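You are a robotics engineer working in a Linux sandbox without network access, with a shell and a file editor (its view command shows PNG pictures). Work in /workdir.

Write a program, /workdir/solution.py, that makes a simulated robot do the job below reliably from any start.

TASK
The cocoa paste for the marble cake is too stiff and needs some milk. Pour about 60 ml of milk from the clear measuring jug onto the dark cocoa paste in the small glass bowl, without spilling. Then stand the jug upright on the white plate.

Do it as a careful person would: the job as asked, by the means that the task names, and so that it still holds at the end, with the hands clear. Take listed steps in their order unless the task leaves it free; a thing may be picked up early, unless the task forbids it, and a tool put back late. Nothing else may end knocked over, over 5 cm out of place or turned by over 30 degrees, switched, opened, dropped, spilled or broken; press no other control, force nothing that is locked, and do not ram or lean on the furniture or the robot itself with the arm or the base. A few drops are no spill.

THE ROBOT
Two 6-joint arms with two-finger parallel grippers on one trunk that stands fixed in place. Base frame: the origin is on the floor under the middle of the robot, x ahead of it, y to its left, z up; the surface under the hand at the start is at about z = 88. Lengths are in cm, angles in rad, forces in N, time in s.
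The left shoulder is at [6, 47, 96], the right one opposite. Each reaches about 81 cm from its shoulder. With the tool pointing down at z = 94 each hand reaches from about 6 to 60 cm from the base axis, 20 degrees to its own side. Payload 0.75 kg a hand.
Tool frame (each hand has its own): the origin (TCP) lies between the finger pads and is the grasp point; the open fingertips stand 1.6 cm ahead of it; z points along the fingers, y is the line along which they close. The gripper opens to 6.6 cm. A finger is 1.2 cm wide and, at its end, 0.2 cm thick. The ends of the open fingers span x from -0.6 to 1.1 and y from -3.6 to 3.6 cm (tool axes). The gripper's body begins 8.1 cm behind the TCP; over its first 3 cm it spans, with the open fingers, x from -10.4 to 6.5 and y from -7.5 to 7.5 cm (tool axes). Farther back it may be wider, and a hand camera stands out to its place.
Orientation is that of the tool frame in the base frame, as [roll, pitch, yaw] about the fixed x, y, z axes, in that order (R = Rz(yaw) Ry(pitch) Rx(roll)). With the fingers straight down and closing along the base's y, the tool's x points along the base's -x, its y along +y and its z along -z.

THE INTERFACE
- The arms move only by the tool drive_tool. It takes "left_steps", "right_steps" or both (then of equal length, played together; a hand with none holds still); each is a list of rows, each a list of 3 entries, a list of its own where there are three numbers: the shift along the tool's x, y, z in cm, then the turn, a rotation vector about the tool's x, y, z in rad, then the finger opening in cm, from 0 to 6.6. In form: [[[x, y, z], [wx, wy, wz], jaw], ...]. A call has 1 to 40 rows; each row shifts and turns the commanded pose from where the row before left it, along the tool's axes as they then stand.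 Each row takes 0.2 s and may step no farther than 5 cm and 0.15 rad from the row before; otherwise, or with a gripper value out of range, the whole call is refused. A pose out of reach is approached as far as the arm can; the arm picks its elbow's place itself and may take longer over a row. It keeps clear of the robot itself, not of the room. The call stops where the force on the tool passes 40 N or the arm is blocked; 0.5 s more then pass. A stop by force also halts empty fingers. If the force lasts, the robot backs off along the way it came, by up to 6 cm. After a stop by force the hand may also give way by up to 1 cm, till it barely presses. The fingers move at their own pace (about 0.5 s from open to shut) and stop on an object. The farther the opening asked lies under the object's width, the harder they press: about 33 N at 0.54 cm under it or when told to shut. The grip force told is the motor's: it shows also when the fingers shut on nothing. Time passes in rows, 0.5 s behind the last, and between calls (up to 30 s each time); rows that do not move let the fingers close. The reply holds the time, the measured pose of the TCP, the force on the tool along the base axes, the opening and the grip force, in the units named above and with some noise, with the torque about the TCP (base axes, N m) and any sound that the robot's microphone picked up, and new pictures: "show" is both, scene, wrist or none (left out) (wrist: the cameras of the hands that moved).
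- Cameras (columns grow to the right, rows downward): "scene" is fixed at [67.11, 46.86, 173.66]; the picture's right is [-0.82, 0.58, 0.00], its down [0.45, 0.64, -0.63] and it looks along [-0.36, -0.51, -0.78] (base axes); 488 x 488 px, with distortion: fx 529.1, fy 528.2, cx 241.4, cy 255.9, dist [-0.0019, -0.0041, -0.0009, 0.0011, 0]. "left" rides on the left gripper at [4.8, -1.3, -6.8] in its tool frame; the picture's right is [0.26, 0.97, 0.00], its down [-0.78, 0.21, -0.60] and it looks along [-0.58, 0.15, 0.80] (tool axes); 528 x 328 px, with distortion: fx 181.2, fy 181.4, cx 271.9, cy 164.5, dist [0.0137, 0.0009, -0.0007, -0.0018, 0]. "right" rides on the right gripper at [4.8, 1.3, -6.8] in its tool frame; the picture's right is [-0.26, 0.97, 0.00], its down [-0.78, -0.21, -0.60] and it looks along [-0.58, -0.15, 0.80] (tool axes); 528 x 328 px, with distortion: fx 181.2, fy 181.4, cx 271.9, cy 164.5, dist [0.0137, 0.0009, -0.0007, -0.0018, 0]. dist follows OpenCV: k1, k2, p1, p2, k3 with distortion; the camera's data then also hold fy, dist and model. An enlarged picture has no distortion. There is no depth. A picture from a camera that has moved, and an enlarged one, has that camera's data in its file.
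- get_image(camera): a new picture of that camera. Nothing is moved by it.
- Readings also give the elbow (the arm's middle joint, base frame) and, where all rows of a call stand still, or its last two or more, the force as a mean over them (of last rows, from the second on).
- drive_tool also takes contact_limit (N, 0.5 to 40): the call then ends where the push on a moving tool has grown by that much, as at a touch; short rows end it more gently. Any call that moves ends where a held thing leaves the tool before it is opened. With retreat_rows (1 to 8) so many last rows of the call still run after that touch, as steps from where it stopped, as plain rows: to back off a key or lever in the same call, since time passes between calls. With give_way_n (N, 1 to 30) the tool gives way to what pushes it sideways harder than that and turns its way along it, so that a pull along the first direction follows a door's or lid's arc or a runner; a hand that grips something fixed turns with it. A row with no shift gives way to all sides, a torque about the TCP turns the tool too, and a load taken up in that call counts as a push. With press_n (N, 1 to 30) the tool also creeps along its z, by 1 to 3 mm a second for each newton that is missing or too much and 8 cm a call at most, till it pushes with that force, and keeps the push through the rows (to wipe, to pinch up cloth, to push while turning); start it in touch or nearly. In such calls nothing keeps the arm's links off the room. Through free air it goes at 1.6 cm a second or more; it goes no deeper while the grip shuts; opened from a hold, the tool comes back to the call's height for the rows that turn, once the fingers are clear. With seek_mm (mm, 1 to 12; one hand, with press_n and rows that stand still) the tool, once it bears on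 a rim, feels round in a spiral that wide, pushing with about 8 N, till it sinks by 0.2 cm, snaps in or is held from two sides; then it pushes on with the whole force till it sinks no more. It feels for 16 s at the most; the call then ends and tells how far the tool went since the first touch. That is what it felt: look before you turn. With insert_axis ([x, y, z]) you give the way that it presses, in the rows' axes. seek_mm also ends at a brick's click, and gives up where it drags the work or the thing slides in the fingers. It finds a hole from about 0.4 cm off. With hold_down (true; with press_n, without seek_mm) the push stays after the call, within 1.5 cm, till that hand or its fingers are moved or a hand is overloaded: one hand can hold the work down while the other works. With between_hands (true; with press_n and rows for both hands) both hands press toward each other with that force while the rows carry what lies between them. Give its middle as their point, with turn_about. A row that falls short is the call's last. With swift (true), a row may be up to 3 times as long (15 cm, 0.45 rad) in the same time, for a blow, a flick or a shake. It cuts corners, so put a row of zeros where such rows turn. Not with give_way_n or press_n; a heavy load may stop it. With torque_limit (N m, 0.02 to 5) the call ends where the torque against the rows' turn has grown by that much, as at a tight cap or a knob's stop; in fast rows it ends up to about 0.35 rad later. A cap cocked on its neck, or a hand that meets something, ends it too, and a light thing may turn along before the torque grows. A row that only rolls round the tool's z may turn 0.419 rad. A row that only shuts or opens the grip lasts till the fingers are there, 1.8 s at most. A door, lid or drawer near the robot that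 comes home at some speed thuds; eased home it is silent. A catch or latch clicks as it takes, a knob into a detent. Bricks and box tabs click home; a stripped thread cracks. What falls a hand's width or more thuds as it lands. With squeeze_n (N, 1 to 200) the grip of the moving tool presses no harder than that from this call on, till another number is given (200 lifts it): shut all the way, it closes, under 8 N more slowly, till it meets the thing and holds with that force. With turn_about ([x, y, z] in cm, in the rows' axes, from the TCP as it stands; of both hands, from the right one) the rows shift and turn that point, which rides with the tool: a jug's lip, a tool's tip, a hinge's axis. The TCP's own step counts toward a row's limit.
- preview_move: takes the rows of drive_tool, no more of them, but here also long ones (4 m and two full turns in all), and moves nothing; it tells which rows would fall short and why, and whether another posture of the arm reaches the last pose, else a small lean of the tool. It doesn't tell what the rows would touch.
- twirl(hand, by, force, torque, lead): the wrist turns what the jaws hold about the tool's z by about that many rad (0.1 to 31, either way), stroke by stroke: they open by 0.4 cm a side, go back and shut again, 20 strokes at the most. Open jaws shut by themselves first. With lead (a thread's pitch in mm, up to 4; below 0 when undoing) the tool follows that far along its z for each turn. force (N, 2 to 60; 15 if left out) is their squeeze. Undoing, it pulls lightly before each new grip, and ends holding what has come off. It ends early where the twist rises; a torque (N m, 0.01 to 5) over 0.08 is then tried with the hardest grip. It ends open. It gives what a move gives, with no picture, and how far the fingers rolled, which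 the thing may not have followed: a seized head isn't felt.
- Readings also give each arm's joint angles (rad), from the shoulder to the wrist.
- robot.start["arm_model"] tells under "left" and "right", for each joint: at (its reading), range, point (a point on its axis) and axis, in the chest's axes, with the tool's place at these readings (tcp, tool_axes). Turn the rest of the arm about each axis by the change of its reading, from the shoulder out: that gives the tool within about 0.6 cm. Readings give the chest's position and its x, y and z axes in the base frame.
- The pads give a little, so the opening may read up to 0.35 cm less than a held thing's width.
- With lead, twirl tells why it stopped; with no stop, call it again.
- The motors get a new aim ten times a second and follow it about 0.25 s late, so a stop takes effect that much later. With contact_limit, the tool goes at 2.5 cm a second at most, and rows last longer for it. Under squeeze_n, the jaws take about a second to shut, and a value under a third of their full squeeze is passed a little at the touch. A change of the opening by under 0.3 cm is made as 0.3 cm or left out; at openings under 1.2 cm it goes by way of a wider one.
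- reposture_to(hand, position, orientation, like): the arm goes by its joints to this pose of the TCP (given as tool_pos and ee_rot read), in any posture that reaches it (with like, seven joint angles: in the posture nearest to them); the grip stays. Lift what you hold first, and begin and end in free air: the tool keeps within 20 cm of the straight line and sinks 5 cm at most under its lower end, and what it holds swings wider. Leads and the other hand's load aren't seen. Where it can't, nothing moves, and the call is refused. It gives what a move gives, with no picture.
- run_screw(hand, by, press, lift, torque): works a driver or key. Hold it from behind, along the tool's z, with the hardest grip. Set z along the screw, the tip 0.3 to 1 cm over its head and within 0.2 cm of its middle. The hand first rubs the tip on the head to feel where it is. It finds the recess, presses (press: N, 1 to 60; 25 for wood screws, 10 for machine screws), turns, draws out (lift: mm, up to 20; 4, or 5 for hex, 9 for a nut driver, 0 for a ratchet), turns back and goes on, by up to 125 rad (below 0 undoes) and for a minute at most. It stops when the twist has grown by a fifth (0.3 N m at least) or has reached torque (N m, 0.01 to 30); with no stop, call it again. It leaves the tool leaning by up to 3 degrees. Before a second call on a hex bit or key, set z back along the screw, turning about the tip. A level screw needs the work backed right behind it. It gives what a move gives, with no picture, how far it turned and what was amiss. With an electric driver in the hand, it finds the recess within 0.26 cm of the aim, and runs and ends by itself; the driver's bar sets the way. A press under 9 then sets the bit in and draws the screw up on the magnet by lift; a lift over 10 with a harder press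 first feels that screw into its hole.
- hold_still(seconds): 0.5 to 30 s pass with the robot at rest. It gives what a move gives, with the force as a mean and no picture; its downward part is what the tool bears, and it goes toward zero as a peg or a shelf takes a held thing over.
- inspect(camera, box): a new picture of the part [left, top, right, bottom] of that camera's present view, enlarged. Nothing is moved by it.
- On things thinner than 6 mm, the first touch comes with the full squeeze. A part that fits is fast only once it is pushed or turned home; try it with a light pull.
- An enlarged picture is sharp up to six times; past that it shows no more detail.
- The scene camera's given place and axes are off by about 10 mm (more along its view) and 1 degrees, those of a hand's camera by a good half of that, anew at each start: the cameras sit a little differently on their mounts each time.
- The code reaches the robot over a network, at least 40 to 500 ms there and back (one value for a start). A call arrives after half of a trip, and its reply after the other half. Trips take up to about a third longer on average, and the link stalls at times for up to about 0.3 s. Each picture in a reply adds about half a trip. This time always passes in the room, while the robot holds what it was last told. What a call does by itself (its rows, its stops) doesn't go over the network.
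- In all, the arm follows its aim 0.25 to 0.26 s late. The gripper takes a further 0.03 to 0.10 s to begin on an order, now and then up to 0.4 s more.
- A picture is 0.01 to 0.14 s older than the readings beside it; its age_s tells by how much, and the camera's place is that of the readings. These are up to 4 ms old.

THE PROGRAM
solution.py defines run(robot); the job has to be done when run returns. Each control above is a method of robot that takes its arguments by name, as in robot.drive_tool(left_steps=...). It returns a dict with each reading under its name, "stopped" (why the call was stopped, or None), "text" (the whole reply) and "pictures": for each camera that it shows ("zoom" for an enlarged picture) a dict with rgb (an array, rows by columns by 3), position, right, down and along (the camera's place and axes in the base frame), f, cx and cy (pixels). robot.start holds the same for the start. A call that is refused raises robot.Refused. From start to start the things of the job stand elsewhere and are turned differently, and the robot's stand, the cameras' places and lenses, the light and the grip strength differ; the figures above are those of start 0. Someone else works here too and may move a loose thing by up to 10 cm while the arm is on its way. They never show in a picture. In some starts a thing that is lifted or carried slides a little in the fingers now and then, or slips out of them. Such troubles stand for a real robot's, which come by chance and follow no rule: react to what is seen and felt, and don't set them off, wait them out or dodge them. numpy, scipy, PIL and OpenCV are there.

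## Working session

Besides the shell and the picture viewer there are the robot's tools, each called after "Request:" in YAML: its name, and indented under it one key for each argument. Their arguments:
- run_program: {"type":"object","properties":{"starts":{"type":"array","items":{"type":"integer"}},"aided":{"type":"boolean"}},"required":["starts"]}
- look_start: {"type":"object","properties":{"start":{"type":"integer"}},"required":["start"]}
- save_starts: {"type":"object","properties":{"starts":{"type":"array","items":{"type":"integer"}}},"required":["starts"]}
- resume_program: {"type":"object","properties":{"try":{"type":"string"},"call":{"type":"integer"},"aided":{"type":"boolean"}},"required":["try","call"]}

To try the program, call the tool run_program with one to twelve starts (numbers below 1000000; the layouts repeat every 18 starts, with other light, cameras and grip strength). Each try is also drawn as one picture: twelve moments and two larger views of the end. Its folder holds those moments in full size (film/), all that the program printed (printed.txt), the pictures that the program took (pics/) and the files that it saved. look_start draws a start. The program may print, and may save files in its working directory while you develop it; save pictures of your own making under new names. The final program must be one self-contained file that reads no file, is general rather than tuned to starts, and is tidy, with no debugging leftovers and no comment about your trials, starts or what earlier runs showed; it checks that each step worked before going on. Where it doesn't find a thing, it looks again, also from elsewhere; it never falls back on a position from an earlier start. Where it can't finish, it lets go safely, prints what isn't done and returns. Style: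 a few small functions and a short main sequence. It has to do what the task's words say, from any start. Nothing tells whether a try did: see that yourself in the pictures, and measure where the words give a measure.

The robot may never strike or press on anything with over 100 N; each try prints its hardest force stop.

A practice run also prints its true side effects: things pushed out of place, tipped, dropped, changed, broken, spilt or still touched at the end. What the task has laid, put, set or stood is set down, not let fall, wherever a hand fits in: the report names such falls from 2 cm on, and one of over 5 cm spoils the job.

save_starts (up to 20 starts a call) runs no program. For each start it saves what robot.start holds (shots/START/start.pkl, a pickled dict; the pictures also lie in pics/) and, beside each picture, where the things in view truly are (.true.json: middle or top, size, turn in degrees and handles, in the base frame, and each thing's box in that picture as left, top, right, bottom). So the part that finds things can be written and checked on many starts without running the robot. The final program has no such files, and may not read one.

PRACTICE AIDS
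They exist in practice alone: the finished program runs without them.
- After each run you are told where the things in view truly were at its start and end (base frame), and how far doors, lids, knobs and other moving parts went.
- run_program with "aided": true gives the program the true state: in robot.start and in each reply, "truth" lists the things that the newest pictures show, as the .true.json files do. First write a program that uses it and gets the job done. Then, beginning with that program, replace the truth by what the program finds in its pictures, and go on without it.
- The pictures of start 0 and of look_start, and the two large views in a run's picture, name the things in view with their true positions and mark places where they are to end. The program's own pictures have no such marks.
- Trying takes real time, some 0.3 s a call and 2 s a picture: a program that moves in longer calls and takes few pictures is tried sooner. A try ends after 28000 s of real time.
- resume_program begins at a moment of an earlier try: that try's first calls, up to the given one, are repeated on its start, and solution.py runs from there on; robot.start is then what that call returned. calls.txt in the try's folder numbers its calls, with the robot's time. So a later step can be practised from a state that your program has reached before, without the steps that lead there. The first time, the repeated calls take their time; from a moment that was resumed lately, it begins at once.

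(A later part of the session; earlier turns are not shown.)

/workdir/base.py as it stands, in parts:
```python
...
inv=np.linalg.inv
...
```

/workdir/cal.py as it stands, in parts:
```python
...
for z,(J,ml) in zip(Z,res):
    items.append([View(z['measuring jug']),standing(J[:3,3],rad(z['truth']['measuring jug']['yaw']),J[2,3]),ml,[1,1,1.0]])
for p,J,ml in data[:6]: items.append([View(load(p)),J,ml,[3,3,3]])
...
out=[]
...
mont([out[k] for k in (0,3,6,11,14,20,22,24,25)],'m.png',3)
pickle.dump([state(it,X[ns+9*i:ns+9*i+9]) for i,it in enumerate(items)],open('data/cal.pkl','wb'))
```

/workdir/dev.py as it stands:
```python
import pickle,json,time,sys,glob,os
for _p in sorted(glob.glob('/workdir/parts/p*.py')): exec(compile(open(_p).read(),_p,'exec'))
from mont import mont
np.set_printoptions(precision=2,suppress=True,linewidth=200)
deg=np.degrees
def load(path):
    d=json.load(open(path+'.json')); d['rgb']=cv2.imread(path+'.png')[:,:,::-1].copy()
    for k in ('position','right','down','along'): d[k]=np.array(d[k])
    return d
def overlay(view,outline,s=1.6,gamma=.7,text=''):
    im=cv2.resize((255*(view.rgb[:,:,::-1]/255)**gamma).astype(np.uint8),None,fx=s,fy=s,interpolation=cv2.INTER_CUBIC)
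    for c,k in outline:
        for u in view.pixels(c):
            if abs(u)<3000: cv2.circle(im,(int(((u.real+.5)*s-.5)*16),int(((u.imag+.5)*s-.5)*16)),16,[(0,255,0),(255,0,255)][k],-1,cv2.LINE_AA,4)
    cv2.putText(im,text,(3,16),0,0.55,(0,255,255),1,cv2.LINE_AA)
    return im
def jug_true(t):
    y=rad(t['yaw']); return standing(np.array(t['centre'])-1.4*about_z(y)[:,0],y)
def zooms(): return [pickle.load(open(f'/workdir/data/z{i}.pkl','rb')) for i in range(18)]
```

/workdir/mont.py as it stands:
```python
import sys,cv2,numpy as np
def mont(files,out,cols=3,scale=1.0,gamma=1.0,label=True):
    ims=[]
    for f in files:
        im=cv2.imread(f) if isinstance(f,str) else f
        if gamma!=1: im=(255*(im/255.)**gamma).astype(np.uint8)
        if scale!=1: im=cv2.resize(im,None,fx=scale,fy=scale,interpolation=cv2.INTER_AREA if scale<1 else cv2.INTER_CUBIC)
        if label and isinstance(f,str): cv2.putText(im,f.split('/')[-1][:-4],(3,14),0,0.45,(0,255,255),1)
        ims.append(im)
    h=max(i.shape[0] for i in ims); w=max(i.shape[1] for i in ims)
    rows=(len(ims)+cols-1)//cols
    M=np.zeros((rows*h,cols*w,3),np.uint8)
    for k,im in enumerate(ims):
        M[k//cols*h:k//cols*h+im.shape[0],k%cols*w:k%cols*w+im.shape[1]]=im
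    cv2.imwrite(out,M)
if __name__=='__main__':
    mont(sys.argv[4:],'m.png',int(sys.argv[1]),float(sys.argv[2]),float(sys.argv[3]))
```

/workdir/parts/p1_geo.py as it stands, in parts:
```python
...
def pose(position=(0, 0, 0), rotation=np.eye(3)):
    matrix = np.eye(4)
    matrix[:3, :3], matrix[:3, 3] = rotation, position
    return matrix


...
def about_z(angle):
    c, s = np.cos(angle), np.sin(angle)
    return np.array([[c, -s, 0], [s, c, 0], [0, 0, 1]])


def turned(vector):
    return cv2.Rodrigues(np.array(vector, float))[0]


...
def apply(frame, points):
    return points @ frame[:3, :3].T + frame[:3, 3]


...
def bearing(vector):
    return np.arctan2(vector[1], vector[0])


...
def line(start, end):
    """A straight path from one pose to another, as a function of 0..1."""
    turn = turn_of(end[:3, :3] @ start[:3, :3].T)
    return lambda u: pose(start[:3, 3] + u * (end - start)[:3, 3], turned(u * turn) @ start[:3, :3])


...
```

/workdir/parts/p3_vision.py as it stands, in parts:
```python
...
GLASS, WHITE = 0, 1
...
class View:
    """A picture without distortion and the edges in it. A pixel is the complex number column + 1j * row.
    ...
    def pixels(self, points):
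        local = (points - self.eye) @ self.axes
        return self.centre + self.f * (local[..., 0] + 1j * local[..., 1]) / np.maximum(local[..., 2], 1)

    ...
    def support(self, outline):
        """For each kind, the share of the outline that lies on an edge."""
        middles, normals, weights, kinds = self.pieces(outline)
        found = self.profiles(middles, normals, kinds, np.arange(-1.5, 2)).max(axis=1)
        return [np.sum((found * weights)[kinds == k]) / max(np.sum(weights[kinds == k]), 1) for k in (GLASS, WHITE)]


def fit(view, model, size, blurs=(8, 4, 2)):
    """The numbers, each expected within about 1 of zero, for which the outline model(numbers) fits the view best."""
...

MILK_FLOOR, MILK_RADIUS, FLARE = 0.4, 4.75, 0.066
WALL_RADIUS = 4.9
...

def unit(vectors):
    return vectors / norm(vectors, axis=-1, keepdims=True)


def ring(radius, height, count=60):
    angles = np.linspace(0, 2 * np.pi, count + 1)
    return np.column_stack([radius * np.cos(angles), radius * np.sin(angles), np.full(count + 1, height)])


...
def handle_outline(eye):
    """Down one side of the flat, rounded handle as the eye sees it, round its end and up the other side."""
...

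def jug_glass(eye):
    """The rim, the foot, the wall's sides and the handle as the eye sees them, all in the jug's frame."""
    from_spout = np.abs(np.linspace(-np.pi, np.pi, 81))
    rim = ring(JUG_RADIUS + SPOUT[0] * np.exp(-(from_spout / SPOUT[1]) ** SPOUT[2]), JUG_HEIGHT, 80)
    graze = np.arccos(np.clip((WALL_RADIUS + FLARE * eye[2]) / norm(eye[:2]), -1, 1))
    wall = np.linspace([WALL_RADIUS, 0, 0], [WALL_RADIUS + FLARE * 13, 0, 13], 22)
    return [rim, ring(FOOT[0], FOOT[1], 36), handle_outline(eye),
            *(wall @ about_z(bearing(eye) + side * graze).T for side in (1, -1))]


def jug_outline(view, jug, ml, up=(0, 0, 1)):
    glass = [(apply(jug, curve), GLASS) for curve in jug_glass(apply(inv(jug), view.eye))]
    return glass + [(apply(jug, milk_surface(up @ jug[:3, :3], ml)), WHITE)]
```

View /workdir/m.png

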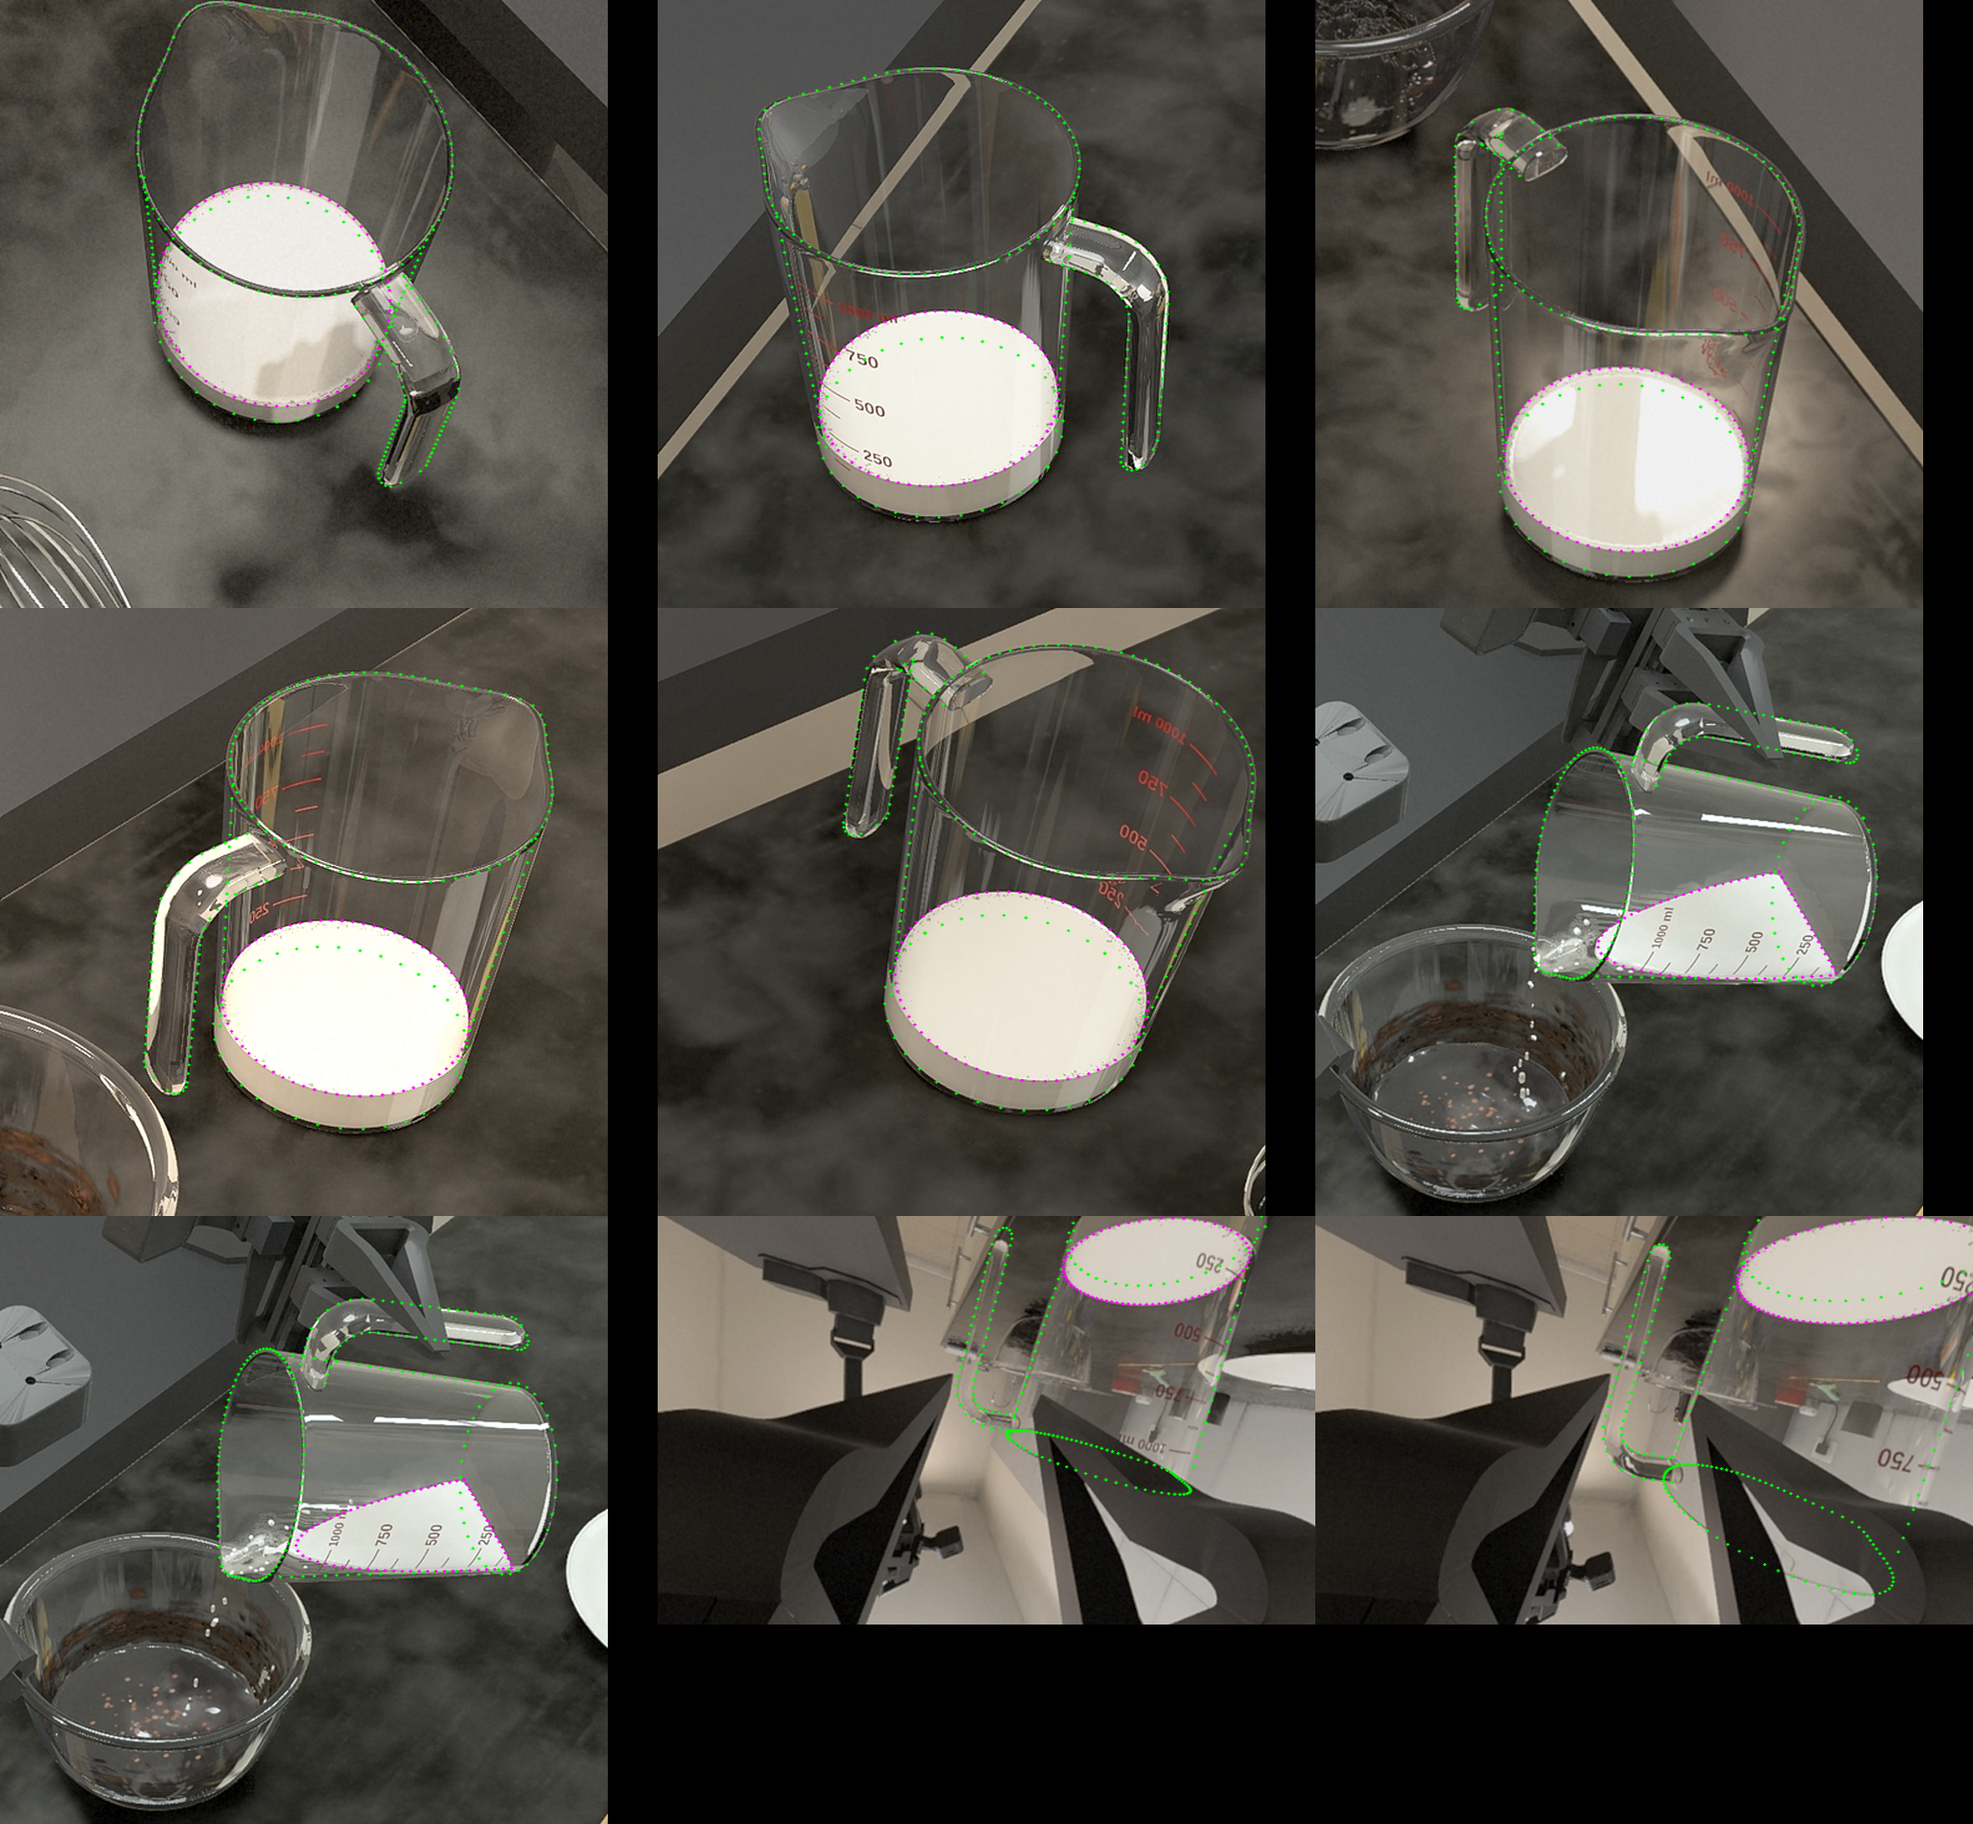

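```bash
cd /workdir && cat > t6.py <<'EOF'
from dev import *
Z=zooms(); C=pickle.load(open('data/cal.pkl','rb')); out=[]
def unroll(v,J,a0,span,z0,z1,r0,s):
    a=a0+np.arange(-span,span,1/s)/5.2; z=np.arange(z1,z0,-1/s); A,Zz=np.meshgrid(a,z); r=r0+0.065*Zz
    u=v.pixels(apply(J,np.stack([r*np.cos(A),r*np.sin(A),Zz],-1)))
    im=cv2.remap((255*(v.rgb[:,:,::-1]/255)**.7).astype(np.uint8),np.float32(u.real),np.float32(u.imag),cv2.INTER_CUBIC)
    for h in np.arange(np.ceil(z0*2)/2,z1,.5):
        y=int((z1-h)*s); cv2.line(im,(0,y),(10 if h%1 else 20,y),(0,255,0),1)
        if h%1==0: cv2.putText(im,'%d'%h,(22,y+4),0,.4,(0,255,0),1)
    return im
for i in (2,3,8,7):
    v=View(Z[i]['measuring jug']); J=C[i][0]; out.append(unroll(v,J,rad(-90),3.5,-1.2,14.9,5.05,55))
for i in (1,4,6,11):
    v=View(Z[i]['measuring jug']); J=C[i][0]; out.append(unroll(v,J,bearing(apply(inv(J),v.eye)),1.9,-1.5,3,4.8,100))
mont(out,'m.png',4)
for h in np.arange(1,14.5,.5): print(h,round(np.pi*((4.8+.065*h)**3-4.8**3)/(3*.065)),end='; ')
EOF
python3 t6.py
```

```text
1.0 73; 1.5 111; 2.0 149; 2.5 187; 3.0 226; 3.5 266; 4.0 305; 4.5 346; 5.0 387; 5.5 428; 6.0 471; 6.5 513; 7.0 556; 7.5 600; 8.0 644; 8.5 689; 9.0 734; 9.5 780; 10.0 826; 10.5 873; 11.0 921; 11.5 969; 12.0 1017; 12.5 1067; 13.0 1116; 13.5 1167; 14.0 1218; 
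```

View /workdir/m.png

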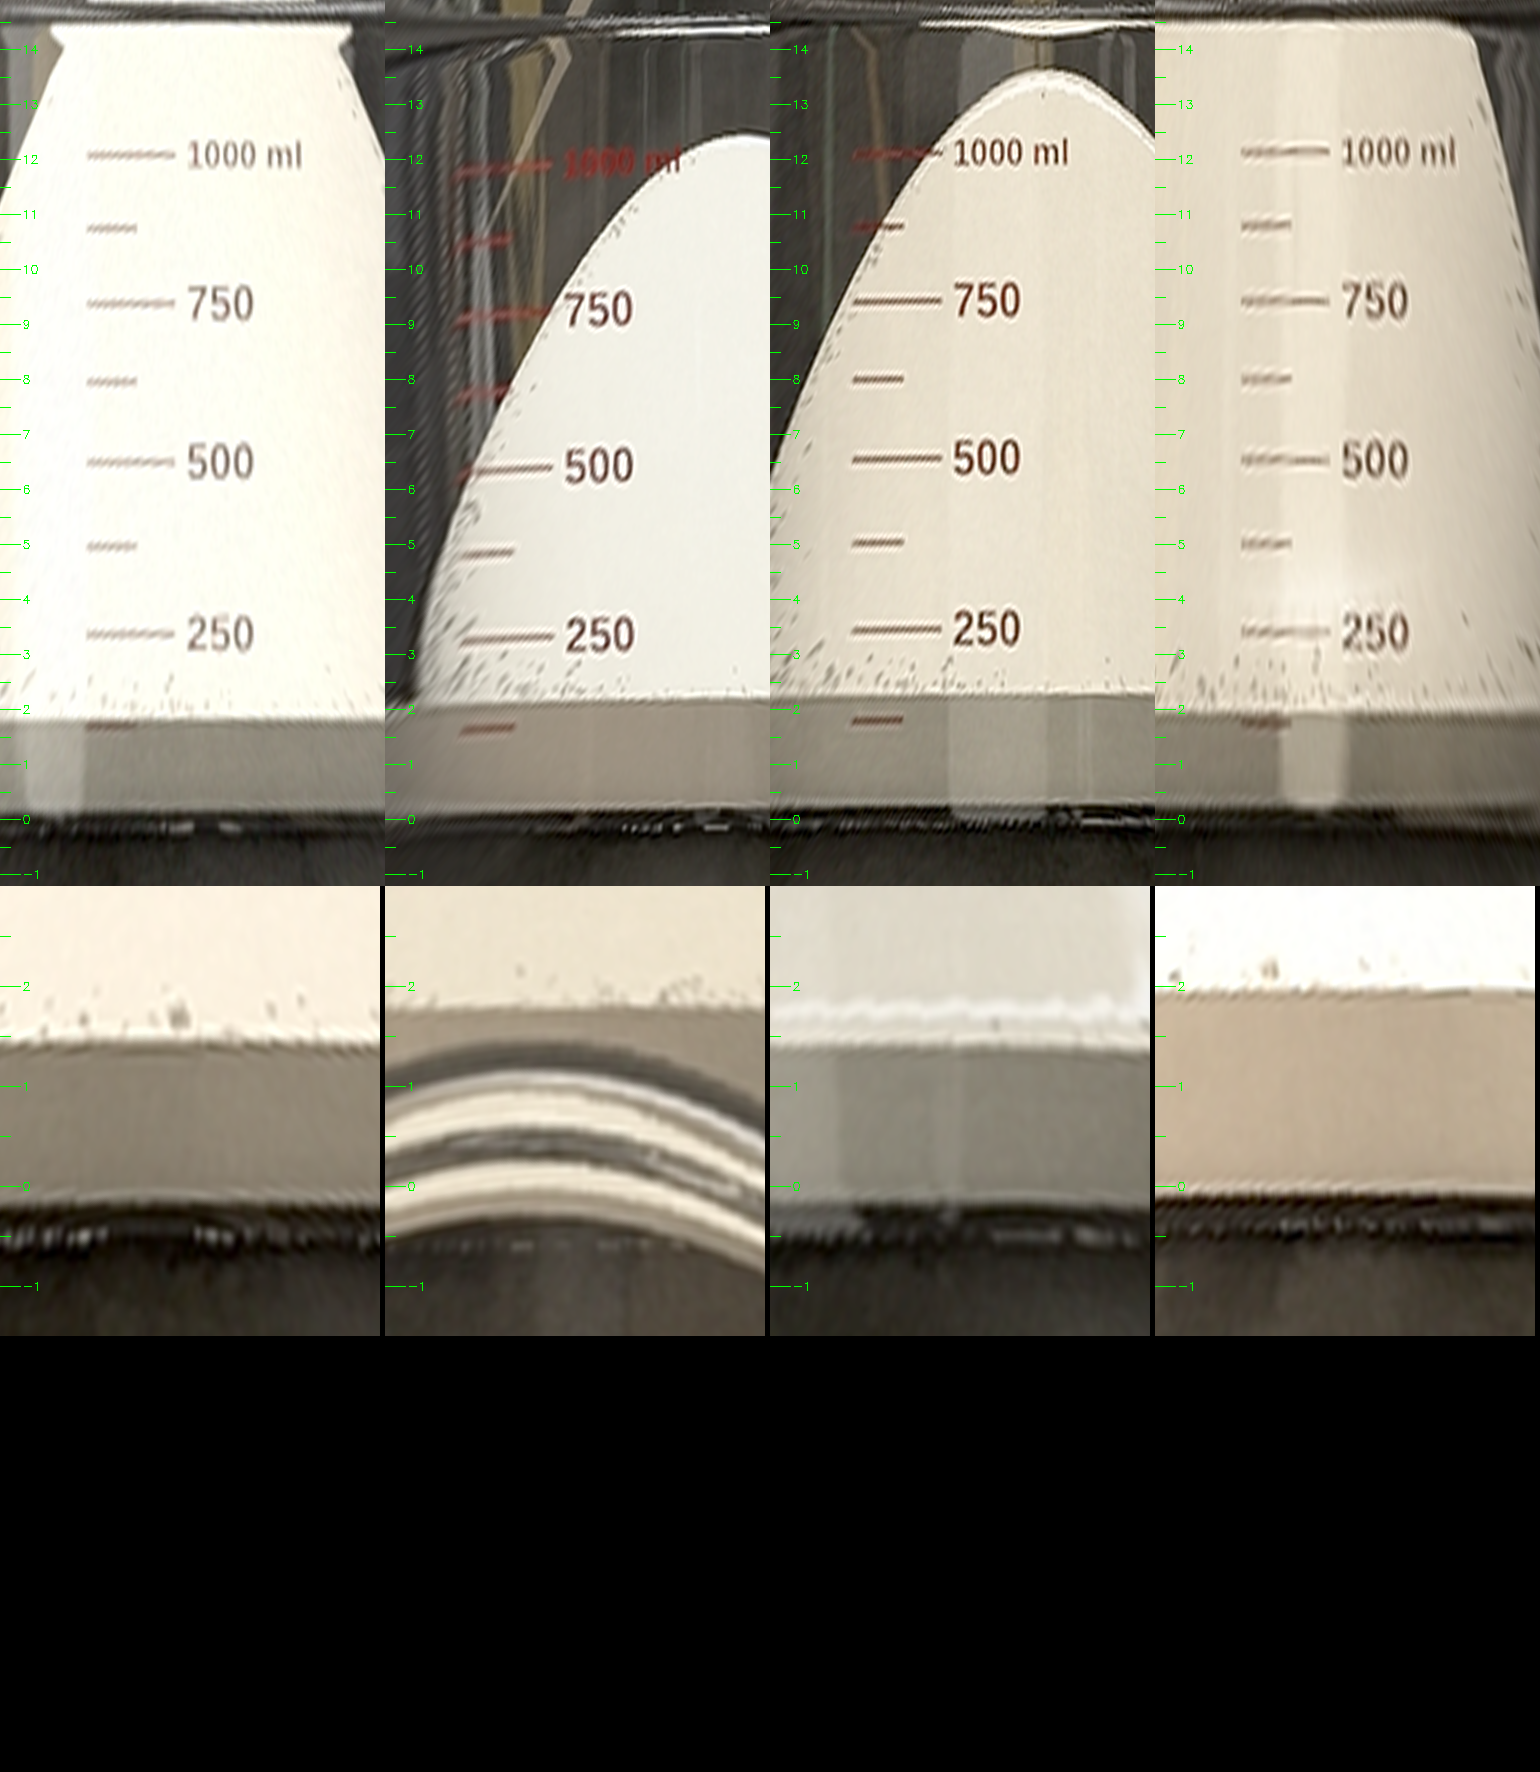

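```bash
cd /workdir
python3 - <<'EOF'
s=open('parts/p3_vision.py').read()
a=s.index("MILK_FLOOR, MILK_RADIUS"); b=s.index("def unit(")
s=s[:a]+'''MILK_FLOOR, MILK_RADIUS, FLARE, WALL = 0.18, 4.8, 0.065, 0.25
HANDLE = np.array([[5.9, 13.26], [7.69, 13.37], [8.18, 13.3], [8.64, 13.11], [9.03, 12.81], [9.33, 12.42],
                   [9.52, 11.96], [9.58, 11.47], [9.26, 3.55]])
HANDLE_FLAT, HANDLE_ROUND = 0.6, 0.45
BEAD=[8.15,8.6,.4]

'''+s[b:]
a=s.index("def jug_glass("); b=s.index("def jug_outline(")
s=s[:a]+'''def jug_glass(eye):
    """The rim, the foot, the handle and the wall's sides as the eye sees them, all in the jug's frame."""
    from_spout = np.abs(np.linspace(-np.pi, np.pi, 81))
    rim = ring(JUG_RADIUS + 1.24 * np.exp(-(from_spout / 0.303) ** 1.76), JUG_HEIGHT, 80)
    graze = np.arccos(np.clip((MILK_RADIUS + FLARE * eye[2]) / norm(eye[:2]), -1, 1))
    wall = np.linspace([MILK_RADIUS, 0, 0], [MILK_RADIUS + FLARE * 13, 0, 13], 16)
    sides = [(wall + [out, 0, 0]) @ about_z(bearing(eye) + side * graze).T for side in (1, -1) for out in (0, WALL)]
    return [rim, ring(MILK_RADIUS + WALL, 0.2, 36), handle_outline(eye), *sides]


'''+s[b:]+'''

def bowl_outline(view, place):
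    """Both sides of the thick bead round the bowl's rim."""
    bead = ring(BEAD[0], BEAD[1], 70) + place
    sides = BEAD[2] * unit(np.cross(np.gradient(bead, axis=0), bead - view.eye))
    return [(bead + sides, GLASS), (bead - sides, GLASS)]


def plate_outline(view, place):
    return [(ring(PLATE_RADIUS, PLATE_HEIGHT) + place, WHITE)]
'''
open('parts/p3_vision.py','w').write(s)
EOF
cat > t7.py <<'EOF'
exec(open('dev.py').read())
Z=zooms(); C=pickle.load(open('data/cal.pkl','rb')); out=[]; out2=[]; R=[]
for i,z in enumerate(Z):
    v=View(z['measuring jug']); J0=C[i][0]; ray=unit(J0[:3,3]+[0,0,7]-v.eye)
    def st(x): return pose(x[:3]*0.3+ray*x[3]*2)@J0@pose([0,0,7],turned(x[4:7]*rad([.7,.7,2])))@pose([0,0,-7]),115+25*x[7]
    J,ml=st(fit(v,lambda x:jug_outline(v,*st(x)),8)); sh=jug_true(z['truth']['measuring jug'])[:3,3]-J[:3,3]
    row=[]
    for name,fn,o_ in (('small glass bowl',bowl_outline,out),('side plate',plate_outline,out2)):
        v=View(z[name]); v.eye+=sh; P=np.array([*z['truth'][name]['centre'][:2],88]); ray=unit(P-v.eye)
        pl=lambda x:P+[.7*x[0],.7*x[1],0]+ray*x[2]*2
        x=fit(v,lambda x:fn(v,pl(x)),3); o=fn(v,pl(x)); o_.append(overlay(v,o,1.3,text=str(i))); row+=[*(pl(x)-P),max(v.support(o))]
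    print(i,sh,'%.0f'%ml,np.array(row)); R.append(row)
print(np.mean(R,0),np.std(R,0))
mont(out[:6]+out2[:3],'m.png',3)
EOF
python3 t7.py
```

```text
0 [ 0.88  1.5  -0.37] 127 [-0.15 -0.78 -1.47  0.86  0.04  0.21  0.08  0.59]
1 [ 0.82  0.42 -0.6 ] 100 [ 0.39 -0.88 -1.03  0.86 -0.38  0.51  0.19  0.79]
2 [-1.7  -0.69 -0.24] 106 [ 0.17 -1.25 -1.45  0.85 -0.41  0.37  0.81  0.86]
3 [0.06 0.17 0.26] 140 [-0.04  0.21 -0.35  0.9   0.22 -0.73  1.07  0.83]
4 [-0.62 -0.05  0.56] 130 [-0.2   0.76 -0.81  0.86 -0.15 -0.7   0.86  0.82]
5 [1.07 1.27 0.5 ] 130 [ 0.01 -0.22 -0.39  0.89  0.06  0.45  0.53  0.57]
6 [-0.9  -0.36  0.91] 96 [-0.47 -0.67 -0.58  0.85  0.28  0.66  1.4   0.69]
7 [-0.09 -0.25  1.4 ] 127 [ 0.05 -0.88 -0.99  0.83 -0.24  0.46  0.71  0.81]
8 [-1.52 -0.6  -0.08] 132 [-0.29 -1.04 -1.37  0.89  0.05  0.7   0.18  0.48]
9 [0.38 0.05 0.85] 111 [-0.45  0.59 -0.66  0.89  0.18 -0.67  0.6   0.84]
10 [2.33 0.3  0.42] 131 [-0.72 -0.84 -0.79  0.89  0.04  0.72  0.54  0.63]
11 [-1.19 -0.22 -0.27] 133 [-0.56  0.52 -1.29  0.89  0.2  -0.44  0.84  0.87]
12 [-0.73  3.83  0.23] 89 [-0.56  0.9  -1.36  0.89  0.02 -0.24  0.36  0.83]
13 [-0.31  0.85  0.09] 137 [ 0.37 -0.44 -0.92  0.72 -0.33  0.75  0.54  0.82]
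14 [-0.69 -1.51 -2.4 ] 131 [-0.4   0.31 -1.63  0.85  0.05 -0.39  0.43  0.77]
15 [ 1.14 -0.82 -0.47] 158 [ 0.14 -0.88 -1.15  0.89  0.2   0.53  0.47  0.62]
16 [1.77 2.71 0.62] 158 [ 0.18 -0.13  0.12  0.89  0.25  0.53  0.64  0.63]
17 [-1.6  -1.27 -1.94] 117 [ 0.48 -0.36 -0.61  0.89  0.08  0.82  0.17  0.6 ]
[-0.11 -0.28 -0.93  0.86  0.01  0.2   0.58  0.72] [0.35 0.66 0.45 0.04 0.21 0.54 0.33 0.12]
```

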